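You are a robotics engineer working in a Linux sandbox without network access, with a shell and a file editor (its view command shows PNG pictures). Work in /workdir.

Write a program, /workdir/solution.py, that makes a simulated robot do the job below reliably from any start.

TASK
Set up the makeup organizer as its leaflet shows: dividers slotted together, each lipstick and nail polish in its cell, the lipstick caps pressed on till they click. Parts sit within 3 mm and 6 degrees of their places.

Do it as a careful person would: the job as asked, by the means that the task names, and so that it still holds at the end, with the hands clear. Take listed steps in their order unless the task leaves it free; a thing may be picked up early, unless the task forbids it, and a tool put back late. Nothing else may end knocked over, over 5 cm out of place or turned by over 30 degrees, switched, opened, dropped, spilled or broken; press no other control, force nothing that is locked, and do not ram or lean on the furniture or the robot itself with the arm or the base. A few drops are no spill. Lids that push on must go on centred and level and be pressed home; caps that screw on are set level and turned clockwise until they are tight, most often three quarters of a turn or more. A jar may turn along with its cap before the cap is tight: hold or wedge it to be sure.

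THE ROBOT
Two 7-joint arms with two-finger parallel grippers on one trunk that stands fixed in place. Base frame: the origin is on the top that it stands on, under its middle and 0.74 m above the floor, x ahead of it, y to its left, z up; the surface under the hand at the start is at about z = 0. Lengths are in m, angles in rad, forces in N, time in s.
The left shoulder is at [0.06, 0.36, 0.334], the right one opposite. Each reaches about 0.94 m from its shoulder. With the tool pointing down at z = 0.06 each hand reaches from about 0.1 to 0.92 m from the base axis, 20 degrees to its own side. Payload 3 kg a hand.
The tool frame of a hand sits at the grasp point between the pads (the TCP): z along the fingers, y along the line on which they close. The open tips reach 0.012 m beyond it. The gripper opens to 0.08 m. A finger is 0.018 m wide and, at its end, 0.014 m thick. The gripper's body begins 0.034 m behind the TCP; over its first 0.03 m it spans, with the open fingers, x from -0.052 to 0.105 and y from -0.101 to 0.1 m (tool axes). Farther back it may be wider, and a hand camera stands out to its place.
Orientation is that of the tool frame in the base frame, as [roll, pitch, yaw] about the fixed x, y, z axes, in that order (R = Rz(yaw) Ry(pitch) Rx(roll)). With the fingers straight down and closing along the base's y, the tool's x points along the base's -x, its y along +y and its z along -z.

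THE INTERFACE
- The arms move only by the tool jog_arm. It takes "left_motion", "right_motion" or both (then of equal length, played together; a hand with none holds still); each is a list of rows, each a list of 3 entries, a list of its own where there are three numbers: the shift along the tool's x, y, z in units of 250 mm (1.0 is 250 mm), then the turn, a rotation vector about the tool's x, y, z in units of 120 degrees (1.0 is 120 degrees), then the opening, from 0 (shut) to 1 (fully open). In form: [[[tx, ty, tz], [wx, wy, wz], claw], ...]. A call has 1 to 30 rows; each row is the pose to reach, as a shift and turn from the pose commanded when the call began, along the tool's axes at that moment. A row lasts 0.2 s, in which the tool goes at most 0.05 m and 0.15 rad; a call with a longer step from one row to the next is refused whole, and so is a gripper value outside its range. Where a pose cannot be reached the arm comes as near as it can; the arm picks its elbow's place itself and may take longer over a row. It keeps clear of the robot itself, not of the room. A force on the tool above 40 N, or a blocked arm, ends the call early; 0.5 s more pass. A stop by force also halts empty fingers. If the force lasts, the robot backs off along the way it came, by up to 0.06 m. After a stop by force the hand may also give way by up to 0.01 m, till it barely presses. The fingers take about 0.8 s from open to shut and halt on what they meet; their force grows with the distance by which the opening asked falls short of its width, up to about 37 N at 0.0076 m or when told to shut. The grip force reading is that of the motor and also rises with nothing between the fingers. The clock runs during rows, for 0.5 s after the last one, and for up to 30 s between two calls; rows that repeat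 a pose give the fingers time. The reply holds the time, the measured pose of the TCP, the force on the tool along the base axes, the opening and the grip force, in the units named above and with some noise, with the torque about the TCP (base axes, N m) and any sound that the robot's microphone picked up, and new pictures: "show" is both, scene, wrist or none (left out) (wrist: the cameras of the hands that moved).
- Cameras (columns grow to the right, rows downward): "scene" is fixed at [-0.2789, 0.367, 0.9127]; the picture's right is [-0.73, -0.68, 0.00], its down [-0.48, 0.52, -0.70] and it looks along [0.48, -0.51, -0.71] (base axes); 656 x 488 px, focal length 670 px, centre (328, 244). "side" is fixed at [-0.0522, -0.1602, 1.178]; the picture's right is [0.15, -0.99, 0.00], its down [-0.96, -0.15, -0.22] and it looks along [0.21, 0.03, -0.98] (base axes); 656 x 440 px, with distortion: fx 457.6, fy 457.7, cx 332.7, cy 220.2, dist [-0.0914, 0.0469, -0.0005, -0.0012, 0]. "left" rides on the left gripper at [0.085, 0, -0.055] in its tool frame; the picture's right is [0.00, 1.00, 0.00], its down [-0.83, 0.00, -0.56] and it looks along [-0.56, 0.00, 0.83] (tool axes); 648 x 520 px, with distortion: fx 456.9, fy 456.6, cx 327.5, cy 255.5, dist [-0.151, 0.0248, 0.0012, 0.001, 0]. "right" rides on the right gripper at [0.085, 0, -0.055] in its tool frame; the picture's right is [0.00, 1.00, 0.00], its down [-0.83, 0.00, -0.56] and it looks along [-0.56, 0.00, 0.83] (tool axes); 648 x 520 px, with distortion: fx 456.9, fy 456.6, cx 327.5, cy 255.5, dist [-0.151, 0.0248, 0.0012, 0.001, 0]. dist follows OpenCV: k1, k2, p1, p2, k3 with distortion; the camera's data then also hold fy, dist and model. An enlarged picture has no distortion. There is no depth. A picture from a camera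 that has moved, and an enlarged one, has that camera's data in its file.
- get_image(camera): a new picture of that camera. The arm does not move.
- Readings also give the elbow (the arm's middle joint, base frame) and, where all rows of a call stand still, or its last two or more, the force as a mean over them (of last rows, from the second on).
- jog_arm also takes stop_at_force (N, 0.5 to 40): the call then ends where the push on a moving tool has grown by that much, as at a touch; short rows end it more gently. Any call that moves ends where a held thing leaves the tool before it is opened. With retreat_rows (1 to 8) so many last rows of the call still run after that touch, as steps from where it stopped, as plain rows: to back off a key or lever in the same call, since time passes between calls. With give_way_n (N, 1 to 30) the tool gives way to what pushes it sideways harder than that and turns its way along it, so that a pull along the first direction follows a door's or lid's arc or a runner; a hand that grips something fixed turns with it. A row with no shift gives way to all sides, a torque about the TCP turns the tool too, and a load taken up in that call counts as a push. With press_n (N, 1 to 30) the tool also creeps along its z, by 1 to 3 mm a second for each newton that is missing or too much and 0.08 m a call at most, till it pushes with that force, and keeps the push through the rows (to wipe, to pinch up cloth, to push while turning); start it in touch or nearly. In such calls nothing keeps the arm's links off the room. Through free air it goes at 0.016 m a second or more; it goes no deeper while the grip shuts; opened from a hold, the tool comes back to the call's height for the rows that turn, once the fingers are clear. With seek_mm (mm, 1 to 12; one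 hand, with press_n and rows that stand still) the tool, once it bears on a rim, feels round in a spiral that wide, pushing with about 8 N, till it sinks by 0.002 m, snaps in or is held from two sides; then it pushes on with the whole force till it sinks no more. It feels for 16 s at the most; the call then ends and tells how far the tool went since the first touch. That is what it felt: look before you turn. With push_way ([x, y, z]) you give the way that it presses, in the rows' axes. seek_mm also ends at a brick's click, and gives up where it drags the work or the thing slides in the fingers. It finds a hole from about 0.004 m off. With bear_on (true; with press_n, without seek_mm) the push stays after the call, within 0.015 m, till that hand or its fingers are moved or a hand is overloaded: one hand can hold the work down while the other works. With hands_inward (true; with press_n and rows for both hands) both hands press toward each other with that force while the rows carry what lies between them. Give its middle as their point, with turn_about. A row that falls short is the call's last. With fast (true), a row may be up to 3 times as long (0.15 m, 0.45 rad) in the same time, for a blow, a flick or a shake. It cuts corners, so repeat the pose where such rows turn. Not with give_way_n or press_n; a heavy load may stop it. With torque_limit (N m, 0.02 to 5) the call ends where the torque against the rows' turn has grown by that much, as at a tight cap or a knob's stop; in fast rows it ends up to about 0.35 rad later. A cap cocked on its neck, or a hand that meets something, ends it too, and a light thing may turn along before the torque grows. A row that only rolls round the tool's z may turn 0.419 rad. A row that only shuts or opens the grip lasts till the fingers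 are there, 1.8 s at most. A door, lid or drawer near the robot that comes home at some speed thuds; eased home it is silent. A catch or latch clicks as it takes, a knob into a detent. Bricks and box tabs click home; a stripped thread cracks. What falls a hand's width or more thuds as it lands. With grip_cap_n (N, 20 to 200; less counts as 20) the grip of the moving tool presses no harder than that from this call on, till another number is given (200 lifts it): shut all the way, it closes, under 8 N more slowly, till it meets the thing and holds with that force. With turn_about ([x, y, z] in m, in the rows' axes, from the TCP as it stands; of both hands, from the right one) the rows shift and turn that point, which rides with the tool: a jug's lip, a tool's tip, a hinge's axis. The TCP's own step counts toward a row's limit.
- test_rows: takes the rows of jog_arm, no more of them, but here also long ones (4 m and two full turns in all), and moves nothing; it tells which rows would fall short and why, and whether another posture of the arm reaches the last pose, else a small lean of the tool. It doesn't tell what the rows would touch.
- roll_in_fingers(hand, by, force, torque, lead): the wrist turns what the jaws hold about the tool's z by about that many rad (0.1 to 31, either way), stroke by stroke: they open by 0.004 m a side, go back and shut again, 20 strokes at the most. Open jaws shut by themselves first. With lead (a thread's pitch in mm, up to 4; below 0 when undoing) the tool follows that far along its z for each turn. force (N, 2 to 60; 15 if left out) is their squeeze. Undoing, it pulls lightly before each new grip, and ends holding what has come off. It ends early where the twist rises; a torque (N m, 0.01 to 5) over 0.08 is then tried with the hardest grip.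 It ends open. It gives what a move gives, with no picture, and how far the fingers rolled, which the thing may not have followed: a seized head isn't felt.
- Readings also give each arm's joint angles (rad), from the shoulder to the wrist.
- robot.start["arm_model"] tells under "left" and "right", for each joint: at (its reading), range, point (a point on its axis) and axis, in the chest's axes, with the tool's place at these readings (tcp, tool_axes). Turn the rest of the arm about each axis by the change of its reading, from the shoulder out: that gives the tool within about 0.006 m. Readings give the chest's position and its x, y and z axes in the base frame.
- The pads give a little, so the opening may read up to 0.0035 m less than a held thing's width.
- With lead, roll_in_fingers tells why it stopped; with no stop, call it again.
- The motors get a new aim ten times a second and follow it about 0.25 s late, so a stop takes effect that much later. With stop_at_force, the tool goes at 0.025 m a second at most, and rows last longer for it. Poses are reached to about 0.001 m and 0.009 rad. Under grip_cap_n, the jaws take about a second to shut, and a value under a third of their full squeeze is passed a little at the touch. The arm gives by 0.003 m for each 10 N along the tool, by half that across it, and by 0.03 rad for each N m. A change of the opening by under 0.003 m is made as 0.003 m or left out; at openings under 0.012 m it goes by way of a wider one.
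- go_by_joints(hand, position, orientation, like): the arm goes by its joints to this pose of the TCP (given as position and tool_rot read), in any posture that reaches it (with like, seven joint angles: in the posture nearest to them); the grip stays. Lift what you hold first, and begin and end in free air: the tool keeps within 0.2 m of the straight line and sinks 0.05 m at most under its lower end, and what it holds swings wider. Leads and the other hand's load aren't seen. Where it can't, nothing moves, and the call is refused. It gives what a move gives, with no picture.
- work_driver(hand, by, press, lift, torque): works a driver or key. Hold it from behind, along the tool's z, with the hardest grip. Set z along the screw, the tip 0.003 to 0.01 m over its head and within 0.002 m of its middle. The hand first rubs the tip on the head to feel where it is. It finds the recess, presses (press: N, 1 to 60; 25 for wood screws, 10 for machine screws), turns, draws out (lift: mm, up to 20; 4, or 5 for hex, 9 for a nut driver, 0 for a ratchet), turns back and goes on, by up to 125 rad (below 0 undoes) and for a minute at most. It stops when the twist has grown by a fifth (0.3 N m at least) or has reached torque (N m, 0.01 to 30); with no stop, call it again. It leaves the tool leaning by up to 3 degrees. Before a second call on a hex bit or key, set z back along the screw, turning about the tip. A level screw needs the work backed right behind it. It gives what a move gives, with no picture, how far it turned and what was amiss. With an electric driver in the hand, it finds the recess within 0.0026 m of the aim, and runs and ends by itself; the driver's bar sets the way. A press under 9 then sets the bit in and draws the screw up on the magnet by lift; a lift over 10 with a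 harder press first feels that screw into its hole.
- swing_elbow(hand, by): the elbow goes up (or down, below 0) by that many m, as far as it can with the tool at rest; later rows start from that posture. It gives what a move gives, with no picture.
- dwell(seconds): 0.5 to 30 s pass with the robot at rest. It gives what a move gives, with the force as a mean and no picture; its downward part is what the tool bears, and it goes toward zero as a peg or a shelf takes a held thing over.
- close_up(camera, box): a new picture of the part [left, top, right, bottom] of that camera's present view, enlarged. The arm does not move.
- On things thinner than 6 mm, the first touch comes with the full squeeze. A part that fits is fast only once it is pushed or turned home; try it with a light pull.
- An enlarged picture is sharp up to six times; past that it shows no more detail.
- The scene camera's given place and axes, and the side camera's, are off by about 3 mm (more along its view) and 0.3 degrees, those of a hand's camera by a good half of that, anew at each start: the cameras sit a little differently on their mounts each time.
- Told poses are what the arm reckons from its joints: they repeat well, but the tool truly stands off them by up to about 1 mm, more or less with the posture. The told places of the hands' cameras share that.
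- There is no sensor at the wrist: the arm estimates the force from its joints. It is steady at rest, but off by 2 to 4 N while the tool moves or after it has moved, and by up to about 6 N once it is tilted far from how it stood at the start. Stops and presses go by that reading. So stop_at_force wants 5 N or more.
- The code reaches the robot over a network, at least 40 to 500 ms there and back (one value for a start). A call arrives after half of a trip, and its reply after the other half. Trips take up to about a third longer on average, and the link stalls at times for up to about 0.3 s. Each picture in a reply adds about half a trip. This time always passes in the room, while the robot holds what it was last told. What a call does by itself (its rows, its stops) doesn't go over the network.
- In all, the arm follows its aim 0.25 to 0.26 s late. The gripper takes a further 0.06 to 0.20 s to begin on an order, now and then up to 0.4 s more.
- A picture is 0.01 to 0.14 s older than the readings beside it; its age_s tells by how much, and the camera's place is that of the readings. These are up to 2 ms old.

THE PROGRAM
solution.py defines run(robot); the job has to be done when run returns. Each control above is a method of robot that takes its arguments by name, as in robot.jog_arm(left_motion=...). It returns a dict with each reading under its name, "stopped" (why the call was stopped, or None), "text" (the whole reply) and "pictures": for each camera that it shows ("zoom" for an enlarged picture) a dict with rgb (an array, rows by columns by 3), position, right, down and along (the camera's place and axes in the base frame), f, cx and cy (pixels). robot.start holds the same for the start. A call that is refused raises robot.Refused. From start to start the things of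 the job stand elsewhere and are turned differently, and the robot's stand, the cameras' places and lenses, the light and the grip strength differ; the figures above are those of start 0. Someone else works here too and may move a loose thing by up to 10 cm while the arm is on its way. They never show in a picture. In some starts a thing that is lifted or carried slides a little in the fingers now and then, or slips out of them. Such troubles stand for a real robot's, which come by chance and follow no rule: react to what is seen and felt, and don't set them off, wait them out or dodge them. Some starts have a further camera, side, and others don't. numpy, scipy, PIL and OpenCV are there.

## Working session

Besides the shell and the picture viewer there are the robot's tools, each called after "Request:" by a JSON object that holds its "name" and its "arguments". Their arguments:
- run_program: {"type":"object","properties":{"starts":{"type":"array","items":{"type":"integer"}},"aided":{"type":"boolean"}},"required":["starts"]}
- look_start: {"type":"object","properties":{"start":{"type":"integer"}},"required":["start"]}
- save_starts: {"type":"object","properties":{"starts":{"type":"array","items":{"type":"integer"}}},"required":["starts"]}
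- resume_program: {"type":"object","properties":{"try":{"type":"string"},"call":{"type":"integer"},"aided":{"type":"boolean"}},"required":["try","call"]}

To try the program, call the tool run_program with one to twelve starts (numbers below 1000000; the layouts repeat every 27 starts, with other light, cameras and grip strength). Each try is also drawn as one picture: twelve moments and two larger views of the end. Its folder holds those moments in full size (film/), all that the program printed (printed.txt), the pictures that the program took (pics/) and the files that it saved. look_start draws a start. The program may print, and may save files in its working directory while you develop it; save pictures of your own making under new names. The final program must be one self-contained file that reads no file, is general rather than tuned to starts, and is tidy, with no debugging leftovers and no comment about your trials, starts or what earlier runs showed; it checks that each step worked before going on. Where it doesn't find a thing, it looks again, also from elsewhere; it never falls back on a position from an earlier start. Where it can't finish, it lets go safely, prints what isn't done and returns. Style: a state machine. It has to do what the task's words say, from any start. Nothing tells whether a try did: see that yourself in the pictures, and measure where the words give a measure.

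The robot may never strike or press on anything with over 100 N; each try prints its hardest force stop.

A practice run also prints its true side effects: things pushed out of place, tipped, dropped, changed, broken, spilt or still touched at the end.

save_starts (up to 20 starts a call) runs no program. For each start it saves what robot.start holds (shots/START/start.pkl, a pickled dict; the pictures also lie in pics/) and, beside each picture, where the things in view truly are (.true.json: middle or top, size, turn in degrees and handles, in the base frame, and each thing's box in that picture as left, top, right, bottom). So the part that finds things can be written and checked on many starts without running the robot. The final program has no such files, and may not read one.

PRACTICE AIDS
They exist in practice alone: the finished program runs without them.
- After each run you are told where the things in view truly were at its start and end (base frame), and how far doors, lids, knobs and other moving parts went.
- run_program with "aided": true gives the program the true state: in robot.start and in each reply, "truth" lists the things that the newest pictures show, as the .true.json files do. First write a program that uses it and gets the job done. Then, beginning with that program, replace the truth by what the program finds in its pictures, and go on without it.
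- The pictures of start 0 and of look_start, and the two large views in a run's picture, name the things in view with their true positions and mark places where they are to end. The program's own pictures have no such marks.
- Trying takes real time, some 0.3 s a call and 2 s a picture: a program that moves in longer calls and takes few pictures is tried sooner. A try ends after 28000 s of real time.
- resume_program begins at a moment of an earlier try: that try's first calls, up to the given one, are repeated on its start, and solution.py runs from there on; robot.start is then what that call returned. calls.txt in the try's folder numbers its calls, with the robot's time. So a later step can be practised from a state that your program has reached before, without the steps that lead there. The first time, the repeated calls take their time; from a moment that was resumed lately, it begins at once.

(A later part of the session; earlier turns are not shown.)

```bash
cd /workdir/dev; ls; wc -l src/*.py dbg.py; cat src/a_geom.py src/b_arm.py
```

```text
allt.pkl
base0.py
build.sh
cal.pkl
cal2.pkl
col.pkl
col.py
dbg.py
dims.py
ed.py
exp1.py
exp2.py
exp3.py
exp4.py
expc.py
kin0.py
km.py
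lg
lib.py
load.py
mont.py
resume.py
show.py
sm
src
src_old
stats.py
t1.py
t10.py
t11.py
t12.py
t13.py
t14.py
t15.py
t16.py
t17.py
t18.py
t19.py
t2.py
t20.py
t21.py
t22.py
t3.py
t4.py
t5.py
t6.py
t7.py
t8.py
t9.py
  108 src/a_geom.py
  347 src/b_arm.py
  113 src/c_drive.py
  268 src/d_things.py
  297 src/e_see.py
  196 src/f_find.py
  259 src/g_plan.py
  300 src/h_job.py
  121 dbg.py
 2009 total
"""Set up the makeup organizer: dividers, lipsticks, caps, nail polishes.

Lengths are in metres and angles in radians. A pose is a 4 x 4 matrix in the base frame.
"""
import collections
import functools
import itertools
import math

import cv2
import numpy as np
from scipy.spatial.transform import Rotation

MM = 0.001
DEG = math.pi / 180
X, Y, Z = 0, 1, 2


class Setback(Exception):
    """A step did not work; the job looks again and decides anew."""


# ---------------------------------------------------------------- geometry

def rot(axis, angle):
    """Rotation matrices about a coordinate axis, for one angle or an array of them."""
    angle = np.asarray(angle, float)
    cos, sin = np.cos(angle), np.sin(angle)
    i, j = (axis + 1) % 3, (axis + 2) % 3
    matrix = np.zeros(angle.shape + (3, 3))
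    matrix[..., axis, axis] = 1
    matrix[..., i, i] = matrix[..., j, j] = cos
    matrix[..., j, i], matrix[..., i, j] = sin, -sin
    return matrix


def make_pose(position=(0, 0, 0), rotation=np.eye(3)):
    pose = np.eye(4)
    pose[:3, :3], pose[:3, 3] = rotation, position
    return pose


def shift(x=0.0, y=0.0, z=0.0):
    return make_pose((x, y, z))


def turn(axis, angle):
    return make_pose(rotation=rot(axis, angle))


def inverse(pose):
    return make_pose(-pose[:3, :3].T @ pose[:3, 3], pose[:3, :3].T)


def apply(pose, points):
    return np.asarray(points, float) @ pose[:3, :3].T + pose[:3, 3]


def twist_pose(twist):
    """The pose for a shift and a rotation vector, given as six numbers."""
    return make_pose(twist[:3], Rotation.from_rotvec(twist[3:]).as_matrix())


def twist_between(start, end):
    """The shift and rotation vector from one pose to another, in the axes of the first."""
    step = inverse(start) @ end
    return np.concatenate([step[:3, 3], Rotation.from_matrix(step[:3, :3]).as_rotvec()])


def adjoint(pose):
    """The matrix that takes a small twist from a pose's own axes to those in which the pose is given."""
    rotation = pose[:3, :3]
    return np.block([[rotation, np.cross(pose[:3, 3], rotation.T).T], [np.zeros((3, 3)), rotation]])


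def above(pose, height):
    return shift(z=height) @ pose


def line_between(start, end, step=0.02):
    """Poses along a straight move, without its start."""
    twist = twist_between(start, end)
    count = max(1, math.ceil(max(norm(twist[:3]), 0.1 * norm(twist[3:])) / step))
    return [start @ twist_pose(twist * k / count) for k in range(1, count + 1)]


def norm(vector):
    return np.linalg.norm(vector, axis=-1)


def unit(vector):
    vector = np.asarray(vector, float)
    return vector / np.maximum(norm(vector), 1e-12)[..., None]


def wrap(angle, period=2 * math.pi):
    return (angle + period / 2) % period - period / 2


def heading(vector):
    return math.atan2(vector[Y], vector[X])


def flat_distance(pose, other):
    return norm(pose[:2, 3] - other[:2, 3])


TOOL_DOWN = turn(Y, math.pi)


# ---------------------------------------------------------------- the arms and what they may hit

UPPER_ARM = np.array([0.0825, 0, 0.316])
FOREARM = np.array([-0.0825, 0, 0.384])
WRIST_TO_TOOL = np.array([-0.088, 0, 0.207])
PARKED = np.array([-0.8, -0.3, 0.0, 2.35, 0.0, 1.09, -0.3])
READY = np.array([0.2, -0.35, 0.0, 2.4, 0.0, 1.09, 0.0])

# Balls that cover the right arm: link, centre in that link's frame, radius. The left arm mirrors it.
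BALLS = np.array([
    (0, 0, 0, -0.30, 0.075), (0, -0.07, 0, -0.29, 0.08), (0, 0, 0, -0.24, 0.068), (0, 0, 0, -0.18, 0.06),
    (0, 0, 0, -0.12, 0.06), (1, 0, -0.08, 0, 0.06), (1, 0, -0.03, 0, 0.062), (1, 0, -0.025, -0.07, 0.06),
    (2, 0, 0.03, 0, 0.062), (2, 0, 0.08, 0, 0.06), (2, 0, 0.025, 0.07, 0.06), (2, 0, 0, 0.12, 0.06),
    (2, 0, 0, 0.17, 0.06), (3, 0, 0, 0.216, 0.06), (3, 0.03, 0.015, 0.265, 0.055),
    (3, 0.0825, 0.06, 0.316, 0.055), (3, 0.0825, 0.02, 0.316, 0.055), (4, 0, -0.02, 0, 0.055),
    (4, 0, -0.06, 0, 0.055), (4, -0.06, -0.01, 0.05, 0.055), (4, -0.0825, 0, 0.1, 0.06),
    (5, 0, 0, -0.22, 0.06), (5, 0, 0.04, -0.175, 0.05), (5, 0, 0.078, -0.125, 0.036),
    (5, 0, 0.088, -0.07, 0.036), (5, 0, 0.075, 0, 0.055), (6, 0, 0, 0, 0.052), (6, -0.085, 0, 0.01, 0.048),
    (6, -0.085, 0, -0.035, 0.05), (7, 0, 0, -0.135, 0.048), (7, 0, 0.075, -0.088, 0.03),
    (7, 0, -0.075, -0.088, 0.03), (7, 0, 0, -0.08, 0.035), (7, 0, 0.078, -0.058, 0.027),
    (7, 0, -0.078, -0.058, 0.027), (7, 0.087, 0, -0.058, 0.025)])
BALL_LINK, BALL_CENTRE, BALL_RADIUS = BALLS[:, 0].astype(int), BALLS[:, 1:4], BALLS[:, 4]
OWN_PAIRS = np.array([(i, j) for i, j in itertools.combinations(range(len(BALLS)), 2)
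                      if (BALL_LINK[i] <= 1 and BALL_LINK[j] >= 5) or (BALL_LINK[i] <= 3 and BALL_LINK[j] >= 6)
                      or (BALL_LINK[i] == 5 and BALL_CENTRE[i, Z] < -0.1 and BALL_CENTRE[j, Z] > -0.1
                          and BALL_LINK[j] == 7)])
TRUNK = np.array([(0.015 - 0.225 * z, 0, z, 0.025) for z in np.arange(0.1, 0.76, 0.03)]
                 + [(x, 0, 0.08, 0.032) for x in (-0.09, -0.05, -0.01, 0.035)] + [(0, 0, 0.025, 0.05)]
                 + [(-0.14, y, 0.82, 0.07) for y in (-0.05, 0, 0.05)])
WORK_LOW, WORK_HIGH = np.array([-0.45, -0.85]), np.array([0.69, 0.9])
ABOVE_THINGS, ABOVE_LEAFLET = 0.07, 0.27
ARM_MARGIN = 0.012
HAND_MARGIN = 0.022
JOINT_WEIGHTS = np.array([1, 1, 1, 1, 0.6, 0.6, 0.3])
FULL_OPENING = 0.08


def hand_boxes(opening):
    """The lowest and highest corners of boxes that cover a hand, in its tool frame."""
    half = opening / 2
    return np.array([
        [(-0.032, -0.102, -0.125), (0.032, 0.102, -0.034)],
        [(-0.045, -0.045, -0.21), (0.045, 0.045, -0.1)],
        [(-0.052, -0.05, -0.1), (-0.03, 0.05, -0.043)],
        [(0.03, -0.018, -0.09), (0.09, 0.018, -0.046)],
        [(0.09, -0.018, -0.09), (0.104, 0.018, -0.055)],
        [(-0.009, half, -0.008), (0.009, half + 0.0145, 0.012)],
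        [(-0.009, -half - 0.0145, -0.008), (0.009, -half, 0.012)],
        [(-0.0105, half, -0.034), (0.0105, half + 0.026, -0.008)],
        [(-0.0105, -half - 0.026, -0.034), (0.0105, -half, -0.008)]])


def box_corners(boxes):
    picks = np.array(list(itertools.product((0, 1), repeat=3)))
    return boxes[:, picks, np.arange(3)].reshape(-1, 3)


def box_gap(boxes, pose, balls):
    """The least distance between boxes that ride on a pose and balls (x, y, z, radius)."""
    local = (balls[:, :3] - pose[:3, 3]) @ pose[:3, :3]
    near = ((local > boxes[:, 0].min(0) - 0.04 - balls[:, 3:]) & (local < boxes[:, 1].max(0) + 0.04 + balls[:, 3:])).all(1)
    if not near.any():
        return 0.04
    local = local[near, None]
    beyond = np.maximum(boxes[:, 0] - local, local - boxes[:, 1])
    distance = norm(np.maximum(beyond, 0)) + np.minimum(beyond.max(-1), 0)
    return min(0.04, (distance - balls[near, 3:]).min())


class Arm:
    """One arm's kinematics, and what it was last told."""

    def __init__(self, name, start):
        model = start["arm_model"][name]
        self.name = name
        self.shoulder = np.array(start["chest position"]) + model["point"][0]
        self.mirror = np.array([1.0, np.sign(model["axis"][0][Z]), 1.0])
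        self.limits = np.array(model["range"])
        self.joints = self.pose = self.aim = self.force = self.gap = None
        self.opening = FULL_OPENING
        self.load = self.held_gap = None
        self.mount_error = np.eye(4)
        self.calibrated = False
        self.mat_tint = None

    def read(self, reply):
        name = self.name
        self.joints = np.array(reply[name + "_joint angles"])
        self.pose = make_pose(reply[name + "_position"],
                              Rotation.from_euler("xyz", reply[name + "_tool_rot"]).as_matrix())
        self.force = np.array(reply[name + "_ft_force"])
        self.gap = reply[name + "_finger_gap"]

    @staticmethod
    def chain(joints):
        """Origins and axes of the links of a right arm, about its shoulder."""
        axes = [np.broadcast_to(np.eye(3), joints.shape[:-1] + (3, 3))]
        for k in range(7):
            axes.append(axes[-1] @ rot(Y if k % 2 else Z, joints[..., k]))
        elbow = axes[3] @ UPPER_ARM
        wrist = elbow + axes[4] @ FOREARM
        return [0 * elbow] * 4 + [elbow, wrist, wrist, wrist + axes[6] @ WRIST_TO_TOOL], axes

    def to_chain(self, pose):
        return (pose[:3, 3] - self.shoulder) * self.mirror, pose[:3, :3] * np.outer(self.mirror, self.mirror)

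    def tool_at(self, joints):
        origins, axes = self.chain(joints)
        poses = np.tile(np.eye(4), joints.shape[:-1] + (1, 1))
        poses[..., :3, :3] = axes[7] * np.outer(self.mirror, self.mirror)
        poses[..., :3, 3] = origins[7] * self.mirror + self.shoulder
        return poses

    def ball_centres(self, joints):
        origins, axes = self.chain(joints)
        origins, axes = np.stack(origins, -2)[..., BALL_LINK, :], np.stack(axes, -3)[..., BALL_LINK, :, :]
        return (origins + (axes @ BALL_CENTRE[:, :, None])[..., 0]) * self.mirror + self.shoulder

    def balls(self, joints=None):
        return np.column_stack([self.ball_centres(self.joints if joints is None else joints), BALL_RADIUS])

    def joint_room(self, joints):
        return np.minimum(joints - self.limits[:, 0], self.limits[:, 1] - joints).min(-1)

    def postures(self, pose):
        """The joint angles that reach a pose, for a sweep of the last joint."""
        position, rotation = self.to_chain(pose)
        q7 = np.arange(self.limits[6, 0], self.limits[6, 1], 0.04)
        hand = rotation @ rot(Z, -q7)
        wrist = position - hand @ WRIST_TO_TOOL
        upper, fore = norm(UPPER_ARM), norm(FOREARM)
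        bend = (norm(wrist) ** 2 - upper ** 2 - fore ** 2) / (2 * upper * fore)
        q4 = (np.arccos(np.clip(bend, -1, 1)) + math.atan2(UPPER_ARM[X], UPPER_ARM[Z])
              - math.atan2(FOREARM[X], FOREARM[Z]))
        in_forearm = rot(Y, -q4) @ UPPER_ARM + FOREARM
        in_hand = np.einsum("nji,nj->ni", hand, wrist)
        sine = -in_hand[:, Y] / in_forearm[:, X]
        valid = (abs(bend) < 1) & (abs(sine) < 1)
        hand, q4, q7, in_forearm, in_hand, sine = (a[valid] for a in (hand, q4, q7, in_forearm, in_hand, sine))
        found = []
        for q5 in (np.arcsin(sine), wrap(math.pi - np.arcsin(sine))):
            q6 = wrap(np.arctan2(in_forearm[:, X] * np.cos(q5), in_forearm[:, Z])
                      - np.arctan2(in_hand[:, X], in_hand[:, Z]))
            axes = hand @ rot(Y, -q6) @ rot(Z, -q5) @ rot(Y, -q4)
            q1 = np.arctan2(axes[:, Y, Z], axes[:, X, Z])
            q2 = np.arccos(np.clip(axes[:, Z, Z], -1, 1))
            q3 = np.arctan2(axes[:, Z, Y], -axes[:, Z, X])
            found.append(np.column_stack([q1, q2, q3, q4, q5, q6, q7]))
            found.append(np.column_stack([wrap(q1 + math.pi), -q2, wrap(q3 + math.pi), q4, q5, q6, q7]))
        found = np.concatenate(found)
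        return found[self.joint_room(found) > 0]

    def follow(self, joints, pose):
        """The least change of these postures that brings the tool to a nearby pose, and which got there."""
        position, rotation = self.to_chain(pose)
        for _ in range(4):
            origins, axes = self.chain(joints)
            error = np.hstack([position - origins[7],
                               Rotation.from_matrix(rotation @ axes[7].transpose(0, 2, 1)).as_rotvec()])
            lines = np.stack([axes[k + 1][..., Y if k % 2 else Z] for k in range(7)], 1)
            levers = origins[7][:, None] - np.stack(origins[1:], 1)
            jacobian = np.concatenate([np.cross(lines, levers), lines], 2)
            normal = jacobian.transpose(0, 2, 1) @ jacobian + 1e-5 * np.eye(6)
            joints = joints + (jacobian @ np.linalg.solve(normal, error[..., None]))[..., 0]
        return joints, norm(error) < 0.002

    def strain(self, joints):
        """How awkward postures are: twisted, stretched or near the end of a joint's range."""
        return (0.4 * abs(joints[..., 2]) + 0.4 * abs(joints[..., 4]) + 0.08 * abs(joints[..., 6] + 0.4)
                + 6 * np.maximum(0.25 - self.joint_room(joints), 0) + 1.5 * np.maximum(1.2 - joints[..., 3], 0))


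class Room:
    """Distances between the robot and everything else."""

    def __init__(self, arms, table):
        self.arms, self.table = arms, table

    def other(self, arm):
        return next(a for a in self.arms if a is not arm)

    @property
    def floor(self):
        """How low a hand may go: it stays high until the leaflet has been found."""
        return ABOVE_LEAFLET if self.table.leaflet.pose is None else 0.0

    def obstacles(self, *but):
        """The trunk, the arms' feet and the surfaces of all things that are not in a hand, as balls."""
        fixed = np.concatenate([TRUNK] + [arm.balls()[BALL_LINK == 0] for arm in self.arms]) + (0, 0, 0, 6 * MM)
        return np.concatenate([fixed] + [thing.balls() for thing in self.table.known(*but)
                                         if thing.base not in self.arms])

    def hand_gap(self, pose, opening, balls):
        """The least distance of a hand from the balls and the edge of the work space."""
        boxes = hand_boxes(opening)
        corners = apply(pose, box_corners(boxes))
        return min(box_gap(boxes, pose, balls), (corners[:, :2] - WORK_LOW).min(), (WORK_HIGH - corners[:, :2]).min())

    def hand_height(self, pose, opening):
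        return apply(pose, box_corners(hand_boxes(opening)))[:, Z].min() - self.floor

    def arm_gap(self, arm, joints, other_joints=None):
        """For each posture, the least distance of the links from the robot itself and from the room."""
        centres = arm.ball_centres(joints)
        first, second = OWN_PAIRS.T
        gaps = [norm(centres[:, first] - centres[:, second]) - BALL_RADIUS[first] - BALL_RADIUS[second]]
        centres, radii = centres[:, BALL_LINK >= 2], BALL_RADIUS[BALL_LINK >= 2]
        links = BALL_LINK[BALL_LINK >= 2] < 7
        balls = np.concatenate([TRUNK, self.other(arm).balls(other_joints)])
        flat = centres.reshape(-1, 3)
        squares = (flat ** 2).sum(1)[:, None] + (balls[:, :3] ** 2).sum(1) - 2 * flat @ balls[:, :3].T
        gaps.append((np.sqrt(np.maximum(squares, 0)) - balls[:, 3]).min(1).reshape(len(joints), -1) - radii - 0.008)
        lowest = np.maximum(ABOVE_THINGS, self.floor * (centres[:, links, X] > 0.3))
        gaps.append(centres[:, links, Z] - radii[links] - lowest)
        gaps.append(np.minimum(centres[..., :2] - WORK_LOW, WORK_HIGH - centres[..., :2]).min(-1) - radii + 0.015)
        if self.table.leaflet.pose is not None:
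            gaps.append(self.table.leaflet.distance(centres[:, links]) - radii[links] - 0.005)
        return np.concatenate(gaps, 1).min(1)

    def best_posture(self, arm, poses, other_joints=PARKED, shun=()):
        """The easiest way for an arm to run straight through the poses: (cost, first joints) or None.

        The last pose is the tightest, so the search begins there and works back.
        """
        joints = arm.postures(poses[-1])
        cost = arm.strain(joints)
        order = np.argsort(cost)[arm.joint_room(joints[np.argsort(cost)]) > 0.04]
        if not len(order):
            return None
        joints, cost = joints[order], cost[order]
        gap = self.arm_gap(arm, joints, other_joints)
        keep = np.flatnonzero(gap > ARM_MARGIN)
        keep = keep[::max(1, len(keep) // 24)]
        joints, cost, gap = joints[keep], cost[keep], gap[keep]
        for later, earlier in zip(poses[:0:-1], poses[-2::-1]):
            for pose in line_between(later, earlier, 0.04):
                if not len(joints):
                    return None
                moved, arrived = arm.follow(joints, pose)
                gap = np.minimum(gap, self.arm_gap(arm, moved, other_joints))
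                keep = (arrived & (gap > ARM_MARGIN) & (arm.joint_room(moved) > 0.03)
                        & (abs(moved - joints).max(1) < 0.6))
                joints, cost, gap = moved[keep], np.maximum(cost, arm.strain(moved))[keep], gap[keep]
        cost = cost + 40 * np.maximum(0.04 - gap, 0)
        for name, bad in shun:
            if name == arm.name and len(joints):
                cost[abs(joints - bad).max(1) < 0.25] = np.inf
        if not np.isfinite(cost).any():
            return None
        return cost.min(), joints[cost.argmin()]


class Route:
    """A search for a way through free air from where an arm is to a posture."""

    def __init__(self, room, arm, goal):
        self.room, self.arm = room, arm
        self.balls = room.obstacles()
        self.ends = np.array([arm.joints, goal])
        poses = [arm.tool_at(joints) for joints in self.ends]
        self.end_places = np.array([pose[:3, 3] for pose in poses])
        self.end_arm_gaps = room.arm_gap(arm, self.ends)
        self.end_hand_gaps = np.array([self.hand_gap(pose) for pose in poses])

    def hand_gap(self, pose):
        load, opening = self.arm.load, max(self.arm.opening, self.arm.gap)
        gap = min(self.room.hand_gap(pose, opening, self.balls), self.room.hand_height(pose, opening) - 0.03)
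        return gap if load is None else min(gap, load.gap_to(pose @ load.local, self.balls))

    def is_clear(self, start, end):
        """Whether the arm can go between two postures with all joints turning evenly.

        Only near the two ends of the route may it come as close to anything as it is there.
        """
        count = max(3, math.ceil(abs(end - start).max() / 0.04))
        joints = np.linspace(start, end, count)
        needed = (self.end_arm_gaps + 0.01 * norm(joints[:, None] - self.ends)).min(1)
        if (self.room.arm_gap(self.arm, joints) < np.minimum(needed, ARM_MARGIN + 0.005) - 0.002).any():
            return False
        poses = self.arm.tool_at(joints)
        places = poses[:, :3, 3]
        if places[:, Z].min() < min(places[0, Z], places[-1, Z]) - 0.035:
            return False
        needed = (self.end_hand_gaps + 0.15 * norm(places[:, None] - self.end_places)).min(1)
        return all(self.hand_gap(pose) > min(least, HAND_MARGIN) - 0.002 for pose, least in zip(poses, needed))

    def raised(self, joints):
        """A posture and those that bring the hand straight up from it."""
        arm, chain = self.arm, [joints]
        for rise in (0.03, 0.05, 0.07):
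            higher, arrived = arm.follow(chain[-1][None], shift(z=rise) @ arm.tool_at(chain[-1]))
            if not (arrived[0] and arm.joint_room(higher[0]) > 0.02 and self.is_clear(chain[-1], higher[0])):
                break
            chain.append(higher[0])
        return chain

    def find(self):
        """The postures to go through, or None."""
        start, goal = self.ends
        if self.is_clear(start, goal):
            return [goal]
        trees = [[(joints, k - 1) for k, joints in enumerate(self.raised(end))] for end in self.ends]
        random, limits = np.random.default_rng(0), self.arm.limits
        grown = trees
        for attempt in range(500):
            for tree in grown:
                facing = trees[tree is trees[0]]
                nearest = self.nearest(facing, tree[-1][0])
                if self.is_clear(tree[-1][0], facing[nearest][0]):
                    path = self.branch(tree, len(tree) - 1)[::-1] + self.branch(facing, nearest)
                    return self.shorten(path if tree is trees[0] else path[::-1])
            middle = (READY, start, goal, start + (goal - start) * random.random())[attempt % 4]
            aim = np.clip(middle + random.normal(0, min(0.02 * attempt, 0.7), 7), limits[:, 0] + 0.1, limits[:, 1] - 0.1)
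            grown = [tree for tree in trees if self.grow(tree, aim)]
        return None

    def grow(self, tree, aim):
        nearest = self.nearest(tree, aim)
        origin = tree[nearest][0]
        for reach in (1.2, 0.4):
            joints = origin + (aim - origin) * min(1, reach / max(norm(aim - origin), 1e-6))
            if self.arm.tool_at(joints)[Z, 3] > 0.15 and self.is_clear(origin, joints):
                tree.append((joints, nearest))
                return True
        return False

    @staticmethod
    def nearest(tree, joints):
        return int(norm((np.array([node[0] for node in tree]) - joints) * JOINT_WEIGHTS).argmin())

    @staticmethod
    def branch(tree, index):
        found = []
        while index >= 0:
            joints, index = tree[index]
            found.append(joints)
        return found

    def shorten(self, path):
        kept, index = [], 0
        while index < len(path) - 1:
            index = next((k for k in range(len(path) - 1, index + 1, -1) if self.is_clear(path[index], path[k])),
                         index + 1)
            kept.append(path[index])
        return kept
```

```bash
cd /workdir/dev; cat src/c_drive.py src/d_things.py
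```

```text
# ---------------------------------------------------------------- moving and taking pictures

CAMERA_MOUNT = shift(0.085, 0, -0.055) @ turn(Y, -34.2 * DEG) @ turn(Z, 90 * DEG)
ROW_SHIFT, ROW_TURN, MOST_ROWS = 0.25, 120 * DEG, 30


class Driver:
    """The robot's controls, in terms of poses."""

    def __init__(self, robot, table):
        self.robot = robot
        self.arms = [Arm(name, robot.start) for name in ("left", "right")]
        self.room = Room(self.arms, table)
        self.shunned = []
        self.reply = None
        self.take(robot.start)
        for arm in self.arms:
            arm.aim = arm.pose

    def take(self, reply):
        self.reply = reply
        for arm in self.arms:
            arm.read(reply)
        for arm in self.arms:
            if arm.load is not None and arm.gap < 0.4 * arm.held_gap:
                dropped, arm.load, arm.aim = arm.load, None, arm.pose
                dropped.lose()
                raise Setback("the %s slipped out of the fingers" % dropped.name)

    @staticmethod
    def rows(arm, twists):
        return [[(twist[:3] / ROW_SHIFT).tolist(), (twist[3:] / ROW_TURN).tolist(), arm.opening / FULL_OPENING]
                for twist in twists]

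    def jog(self, arm, goal, step=0.03, pause=0, **options):
        """Move straight to a pose, so far in each row. Tells whether the hand arrived."""
        twist = twist_between(arm.aim, goal)
        count = max(1, math.ceil(max(norm(twist[:3]) / step, norm(twist[3:]) / 0.12)))
        if count + pause > MOST_ROWS:
            return (self.jog(arm, arm.aim @ twist_pose(twist / 2), step, **options)
                    and self.jog(arm, goal, step, pause, **options))
        twists = [twist * min(k / count, 1) for k in range(1, count + pause + 1)]
        self.take(self.robot.jog_arm(**{arm.name + "_motion": self.rows(arm, twists)}, **options))
        miss = twist_between(goal, arm.pose)
        arrived = not self.reply["stopped"] and norm(miss[:3]) < 6 * MM and norm(miss[3:]) < 2.5 * DEG
        arm.aim = goal if arrived else arm.pose
        return arrived

    def feel(self, arm, goal, step, force):
        """Move slowly towards a pose till something pushes back. Tells whether the hand got there."""
        return self.jog(arm, goal, step, stop_at_force=force)

    def set_opening(self, arm, opening, **options):
        arm.opening = float(np.clip(opening, 0, FULL_OPENING))
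        self.jog(arm, arm.aim, pause=2, **options)

    def travel(self, arm, joints):
        """Go through free air to a posture."""
        for _ in range(3):
            if abs(arm.joints - joints).max() < 0.004:
                return
            route = Route(self.room, arm, joints).find()
            if route is None:
                break
            steps = [step for start, end in zip([arm.joints] + route, route)
                     for step in np.linspace(start, end, math.ceil(norm((end - start) * JOINT_WEIGHTS) / 0.9) + 1)[1:]]
            if all(self.go_by_joints(arm, step) for step in steps):
                return
        self.shunned.append((arm.name, joints))
        raise Setback("the %s arm found no way" % arm.name)

    def go_by_joints(self, arm, joints):
        pose = arm.tool_at(joints)
        try:
            self.take(self.robot.go_by_joints(
                hand=arm.name, position=pose[:3, 3].tolist(), like=joints.tolist(),
                orientation=Rotation.from_matrix(pose[:3, :3]).as_euler("xyz").tolist()))
        except self.robot.Refused:
            return False
        arrived = not self.reply["stopped"] and norm(arm.pose[:3, 3] - pose[:3, 3]) < 5 * MM
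        arm.aim = pose if arrived else arm.pose
        return arrived and abs(arm.joints - joints).max() < 0.3

    def park(self, arm):
        if abs(arm.joints - PARKED).max() > 0.15:
            self.travel(arm, PARKED)

    def bring(self, arm, joints):
        """Get the other arm out of the way, then go to a posture."""
        self.park(self.room.other(arm))
        self.travel(arm, joints)

    def try_to_bring(self, arm, joints):
        load = arm.load
        try:
            self.bring(arm, joints)
        except Setback:
            if arm.load is not load:
                raise
            return False
        return True

    def picture(self, arm):
        data = self.robot.get_image(camera=arm.name)["pictures"][arm.name]
        return View(data, arm, np.concatenate([TRUNK, arm.balls()[BALL_LINK <= 1], self.room.other(arm).balls()]))


def viewing_pose(point, distance, yaw, pitch):
    """The tool pose at which the hand's camera looks at a point; at 34 degrees of pitch it looks straight down."""
    rotation = (turn(Z, yaw) @ TOOL_DOWN @ turn(Y, pitch) @ CAMERA_MOUNT)[:3, :3]
    return make_pose(point, rotation) @ shift(z=-distance) @ inverse(CAMERA_MOUNT)


# ---------------------------------------------------------------- the things and their shapes

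MAT, RED, PINK, ORANGE, PURPLE, GOLD, BLACK, WOOD, DARK_WOOD, WHITE, LABEL = range(11)
COLOURS = {RED: "red", PINK: "pink", ORANGE: "orange", PURPLE: "purple"}
LIPSTICK, CAPPED, POLISH, CAP = "lipstick", "capped lipstick", "nail polish", "lipstick cap"
LONG, SHORT, TRAY, RACK, LEAFLET = "long divider", "short divider", "tray", "rack", "leaflet"
SEAT = {TRAY: 10.3 * MM, RACK: 8 * MM}


def block(x, y, z, material, sharp=True):
    """A box between these bounds in mm. Only the edges of sharp solids are used for measuring."""
    bounds = np.sort([x, y, z]) * MM
    return (*bounds.mean(1), *np.diff(bounds)[:, 0] / 2, False, material, sharp)


def barrel(radius, z, material, sharp=True):
    return block((-radius, radius), (-radius, radius), z, material)[:6] + (True, material, sharp)


def spans(end, slots, width):
    """The stretches between -end and end that slots of this width leave."""
    bounds = [-end] + [slot + side * width / 2 for slot in slots for side in (-1, 1)] + [end]
    return list(zip(bounds[::2], bounds[1::2]))


class Shape:
    """Boxes and upright cylinders in a thing's own frame, whose origin is in the middle of its foot."""

    def __init__(self, solids):
        self.solids = table = np.array(solids, float)
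        self.centres, self.halves = table[:, :3], table[:, 3:6]
        self.round, self.materials, self.sharp = table[:, 6] > 0, table[:, 7].astype(int), table[:, 8] > 0
        self.bounds = np.array([(self.centres - self.halves).min(0), (self.centres + self.halves).max(0)])
        self.middle = self.bounds.mean(0)
        self.radius = norm(self.bounds[1] - self.middle)
        self.spacing = max(5 * MM, self.radius / 15)
        self.skin = self.sample_skin(self.spacing)

    def sample_skin(self, spacing):
        found = []
        for centre, half, is_round in zip(self.centres, self.halves, self.round):
            steps = [np.linspace(-1, 1, math.ceil(2 * h / spacing) + 1) for h in half]
            grid = np.stack(np.meshgrid(*steps), -1).reshape(-1, 3)
            grid = grid[abs(grid).max(1) == 1]
            if is_round:
                grid[:, :2] = unit(grid[:, :2]) * abs(grid[:, :2]).max(1, keepdims=True)
            found.append(centre + grid * half)
        found = np.concatenate(found)
        return found[np.unique(np.round(found / (spacing / 2)), axis=0, return_index=True)[1]]

    def lowest(self, rotation):
        """The height of the shape's lowest point over its origin when it is turned so."""
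        reach = self.halves * abs(rotation[Z])
        sideways = np.where(self.round, norm(reach[:, :2]), reach[:, :2].sum(1))
        return (self.centres @ rotation[Z] - sideways - reach[:, Z]).min()

    def cast(self, eye, rays):
        """How far each ray goes till it meets the shape, the solid that it meets, and the axis of that face."""
        start = eye - self.centres
        rays = np.where(abs(rays) < 1e-9, 1e-9, rays)[:, None]
        middle, reach = -start / rays, self.halves / abs(rays)
        if self.round.any():
            flat, sideways = start[self.round, :2], rays[..., :2]
            square = (sideways ** 2).sum(-1)
            closest = -(flat * sideways).sum(-1) / square
            chord = closest ** 2 - ((flat ** 2).sum(-1) - self.halves[self.round, 0] ** 2) / square
            middle[:, self.round, :2] = closest[..., None]
            reach[:, self.round, :2] = np.sqrt(np.maximum(chord, 0))[..., None]
        near = middle - reach
        enter = near.max(-1)
        enter[(enter >= (middle + reach).min(-1)) | (enter < 0)] = np.inf
        each, solid = np.arange(len(rays)), enter.argmin(1)
        return enter[each, solid], solid, near[each, solid].argmax(-1)

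    def edges(self, eye, spacing):
        """Points on the edges and outlines that an eye might see, with the edges' directions."""
        points, directions = [], []

        def add_line(middle, axis, half):
            count = max(1, round(2 * half / spacing))
            along = np.eye(3)[axis]
            points.append(middle + np.outer((np.arange(count) + 0.5) / count * 2 - 1, along) * half)
            directions.append(np.tile(along, (count, 1)))

        for centre, half, is_round in zip(self.centres[self.sharp], self.halves[self.sharp], self.round[self.sharp]):
            if is_round:
                angles = np.linspace(0, 2 * math.pi, max(8, round(2 * math.pi * half[X] / spacing)), endpoint=False)
                frames = rot(Z, angles)
                for side in (-1, 1):
                    points.append(centre + frames[..., X] * half[X] + (0, 0, side * half[Z]))
                    directions.append(frames[..., Y])
                    offset = (eye - centre)[:2]
                    if norm(offset) > 1.2 * half[X]:
                        angle = heading(offset) + side * math.acos(half[X] / norm(offset))
                        add_line(centre + rot(Z, angle)[:, X] * half[X], Z, half[Z])
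            else:
                for axis, first, second in itertools.product(range(3), (-1, 1), (-1, 1)):
                    add_line(centre + np.roll((0, first, second), axis) * half, axis, half[axis])
        return np.concatenate(points), np.concatenate(directions)


def tray_solids():
    """The label is on the front wall, at -y."""
    solids = [block((-82.3, 82.3), (-38.3, 38.3), (0, 10.3), WHITE, False),
              block((-40, 40), (-44.1, -43), (11.8, 28), LABEL)]
    for side in (-1, 1):
        solids += [block((-87, 87), (side * 38.3, side * 44), (3, 33), WHITE),
                   block((side * 82.3, side * 88), (-38.3, 38.3), (3, 33), WHITE)]
        solids += [block(x, (side * 34.1, side * 38.3), (10.3, 33), WHITE) for x in spans(82.3, (-40, 0, 40), 4.6)]
        solids += [block((side * 78.2, side * 82.3), y, (10.3, 33), WHITE) for y in spans(34.1, (-4,), 4.6)]
    return solids


@functools.lru_cache(maxsize=None)
def shape_of(kind, colour):
    if kind == LIPSTICK:
        return Shape([barrel(12, (0, 36), colour), barrel(9, (36, 54), GOLD), barrel(5.5, (54, 64), colour, False)])
    if kind == CAPPED:
        return Shape([barrel(12, (0, 36), colour), barrel(12, (36, 69.3), GOLD), barrel(11, (69.3, 70), GOLD, False)])
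    if kind == POLISH:
        return Shape([block((-15.3, 15.3), (-15.3, 15.3), (0, 36.5), colour), barrel(8.7, (36.5, 71.5), BLACK)])
    if kind == CAP:
        return Shape([barrel(12, (0, 33.3), GOLD), barrel(11, (33.3, 34), GOLD, False), barrel(9.3, (-0.05, 1), BLACK, False)])
    if kind == LONG:
        return Shape([block((-81.3, 81.3), (-2, 2), (0, 14), WOOD)]
                     + [block(x, (-2, 2), (14, 28), WOOD) for x in spans(81.3, (-40, 0, 40), 5)])
    if kind == SHORT:
        return Shape([block((-37.3, 37.3), (-2, 2), (14, 28), WOOD)]
                     + [block(x, (-2, 2), (0, 14), WOOD) for x in spans(37.3, (-4,), 5)])
    if kind == TRAY:
        return Shape(tray_solids())
    if kind == LEAFLET:
        return Shape([block((0, 3), (-211, 211), (0, 297), WHITE)])
    return Shape([block((-33.7, 33.7), (-77.7, 77.7), (0, 8), DARK_WOOD)]
                 + [block((-33.7, 33.7), y, (8, 18), DARK_WOOD) for y in spans(77.7, (-60, -20, 20, 60), 6)])


class Thing:
    """A thing of the job, and where it is believed to be.

    Its base is what it moves with: the tray, the rack, an arm, or None for the table. Its local pose is
    given in the base's frame, and is None while the thing is lost.
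    """

    def __init__(self, kind, colour=None):
        self.colour = colour
        self.become(kind)
        self.base = self.local = self.hold = self.last_seen = None

    def become(self, kind):
        self.kind, self.shape = kind, shape_of(kind, self.colour)
        self.name = (COLOURS[self.colour] + " " if self.colour else "") + kind

    @property
    def pose(self):
        if self.base is None or self.local is None:
            return self.local
        return None if self.base.pose is None else self.base.pose @ self.local

    @pose.setter
    def pose(self, pose):
        self.local = pose if self.base is None else inverse(self.base.pose) @ pose

    def put_on(self, base, pose):
        self.base = base
        self.pose = pose

    def lose(self):
        self.last_seen = self.pose
        self.base = self.local = None

    @property
    def middle(self):
        return apply(self.pose, self.shape.middle)

    @property
    def is_round(self):
        return self.kind in (LIPSTICK, CAPPED, CAP)

    @property
    def is_divider(self):
        return self.kind in (LONG, SHORT)

    @property
    def stands(self):
        return abs(self.pose[Z, Z]) > 0.95

    def spun(self, degrees):
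        """The thing's pose, turned about the vertical through its middle."""
        middle = shift(*self.middle)
        return [middle @ turn(Z, angle * DEG) @ inverse(middle) @ self.pose for angle in degrees]

    def resting_poses(self):
        """For each way in which the thing can rest on the table, the usual first: its poses over the origin."""
        standing, lying, flat, circle = np.eye(4), turn(Y, 90 * DEG), turn(X, 90 * DEG), range(0, 360, 15)
        ways = {LIPSTICK: [(standing, [0]), (lying, circle)], CAPPED: [(standing, [0]), (lying, circle)],
                POLISH: [(standing, circle[:6]), (lying, circle)],
                CAP: [(lying, circle), (standing, [0]), (turn(Y, math.pi), [0])],
                LONG: [(standing, circle[:12]), (flat, circle)],
                SHORT: [(standing, circle), (flat, circle), (inverse(flat), circle)],
                TRAY: [(standing, circle)], RACK: [(standing, circle)]}[self.kind]
        return [[self.set_down(turn(Z, yaw * DEG) @ tilt) for yaw in yaws] for tilt, yaws in ways]

    def set_down(self, orientation):
        rotation = orientation[:3, :3]
        middle = rotation @ self.shape.middle
        return make_pose((-middle[X], -middle[Y], -self.shape.lowest(rotation)), rotation)

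    def level(self):
        """Take the last traces of tilt and height out of the pose of a thing that nearly rests on its base."""
        up = self.local[Z, :3]
        axis = abs(up).argmax()
        rest = unit(up * (1, 1, 0)) if self.is_round and axis != Z else np.eye(3)[axis] * np.sign(up[axis])
        if self.kind == LEAFLET or up @ rest < math.cos(5 * DEG):
            return
        middle = shift(*self.shape.middle)
        local = self.local @ middle @ twist_pose(np.r_[0, 0, 0, np.cross(rest, up)]) @ inverse(middle)
        lift = local[Z, 3] + self.shape.lowest(local[:3, :3]) - (0 if self.base is None else SEAT[self.base.kind])
        if abs(lift) < 2.5 * MM:
            self.local = above(local, -lift)

    def with_riders(self, riders):
        """A stand-in that has the shape of this thing together with those that sit square on it."""
        whole, solids = Thing(self.kind), [self.shape.solids]
        for rider in riders:
            its, rotation = rider.shape.solids.copy(), np.eye(3) if rider.is_round else rider.local[:3, :3]
            its[:, :3], its[:, 3:6] = apply(rider.local, its[:, :3]), its[:, 3:6] @ abs(rotation).T
            solids.append(its)
        whole.shape = Shape(np.concatenate(solids))
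        return whole

    def distance(self, points):
        """How far points are from the thing's bounding box."""
        local = apply(inverse(self.pose), points)
        return norm(np.maximum(np.maximum(self.shape.bounds[0] - local, local - self.shape.bounds[1]), 0))

    def balls(self):
        skin = apply(self.pose, self.shape.skin)
        return np.column_stack([skin, np.full(len(skin), max(0.3 * MM, self.shape.spacing - 6.5 * MM))])

    def gap_to(self, pose, balls):
        shape = self.shape
        return box_gap(np.stack([shape.centres - shape.halves, shape.centres + shape.halves], 1), pose, balls)

    def cast(self, eye, rays):
        """For unit rays in the base frame: the distance to the thing, its material there and the face's axis."""
        depth, material, face = np.full(len(rays), np.inf), np.zeros(len(rays), int), np.zeros(len(rays), int)
        offset = self.middle - eye
        near = offset @ offset - (rays @ offset) ** 2 < self.shape.radius ** 2
        if near.any():
            depth[near], solid, face[near] = self.shape.cast(apply(inverse(self.pose), eye),
                                                             rays[near] @ self.pose[:3, :3])
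            material[near] = self.shape.materials[solid]
        return depth, material, face


def cast_all(things, eye, rays):
    """What each ray meets first: the distance, the material and a number for the face."""
    depth = np.where(rays[:, Z] < -1e-6, -(eye[Z] + 2 * MM) / np.minimum(rays[:, Z], -1e-6), 10.0)
    material, face = np.full(len(rays), MAT), np.full(len(rays), -1)
    for index, thing in enumerate(things):
        its_depth, its_material, its_face = thing.cast(eye, rays)
        nearer = its_depth < depth
        depth[nearer], material[nearer] = its_depth[nearer], its_material[nearer]
        face[nearer] = 3 * index + its_face[nearer]
    return depth, material, face
```

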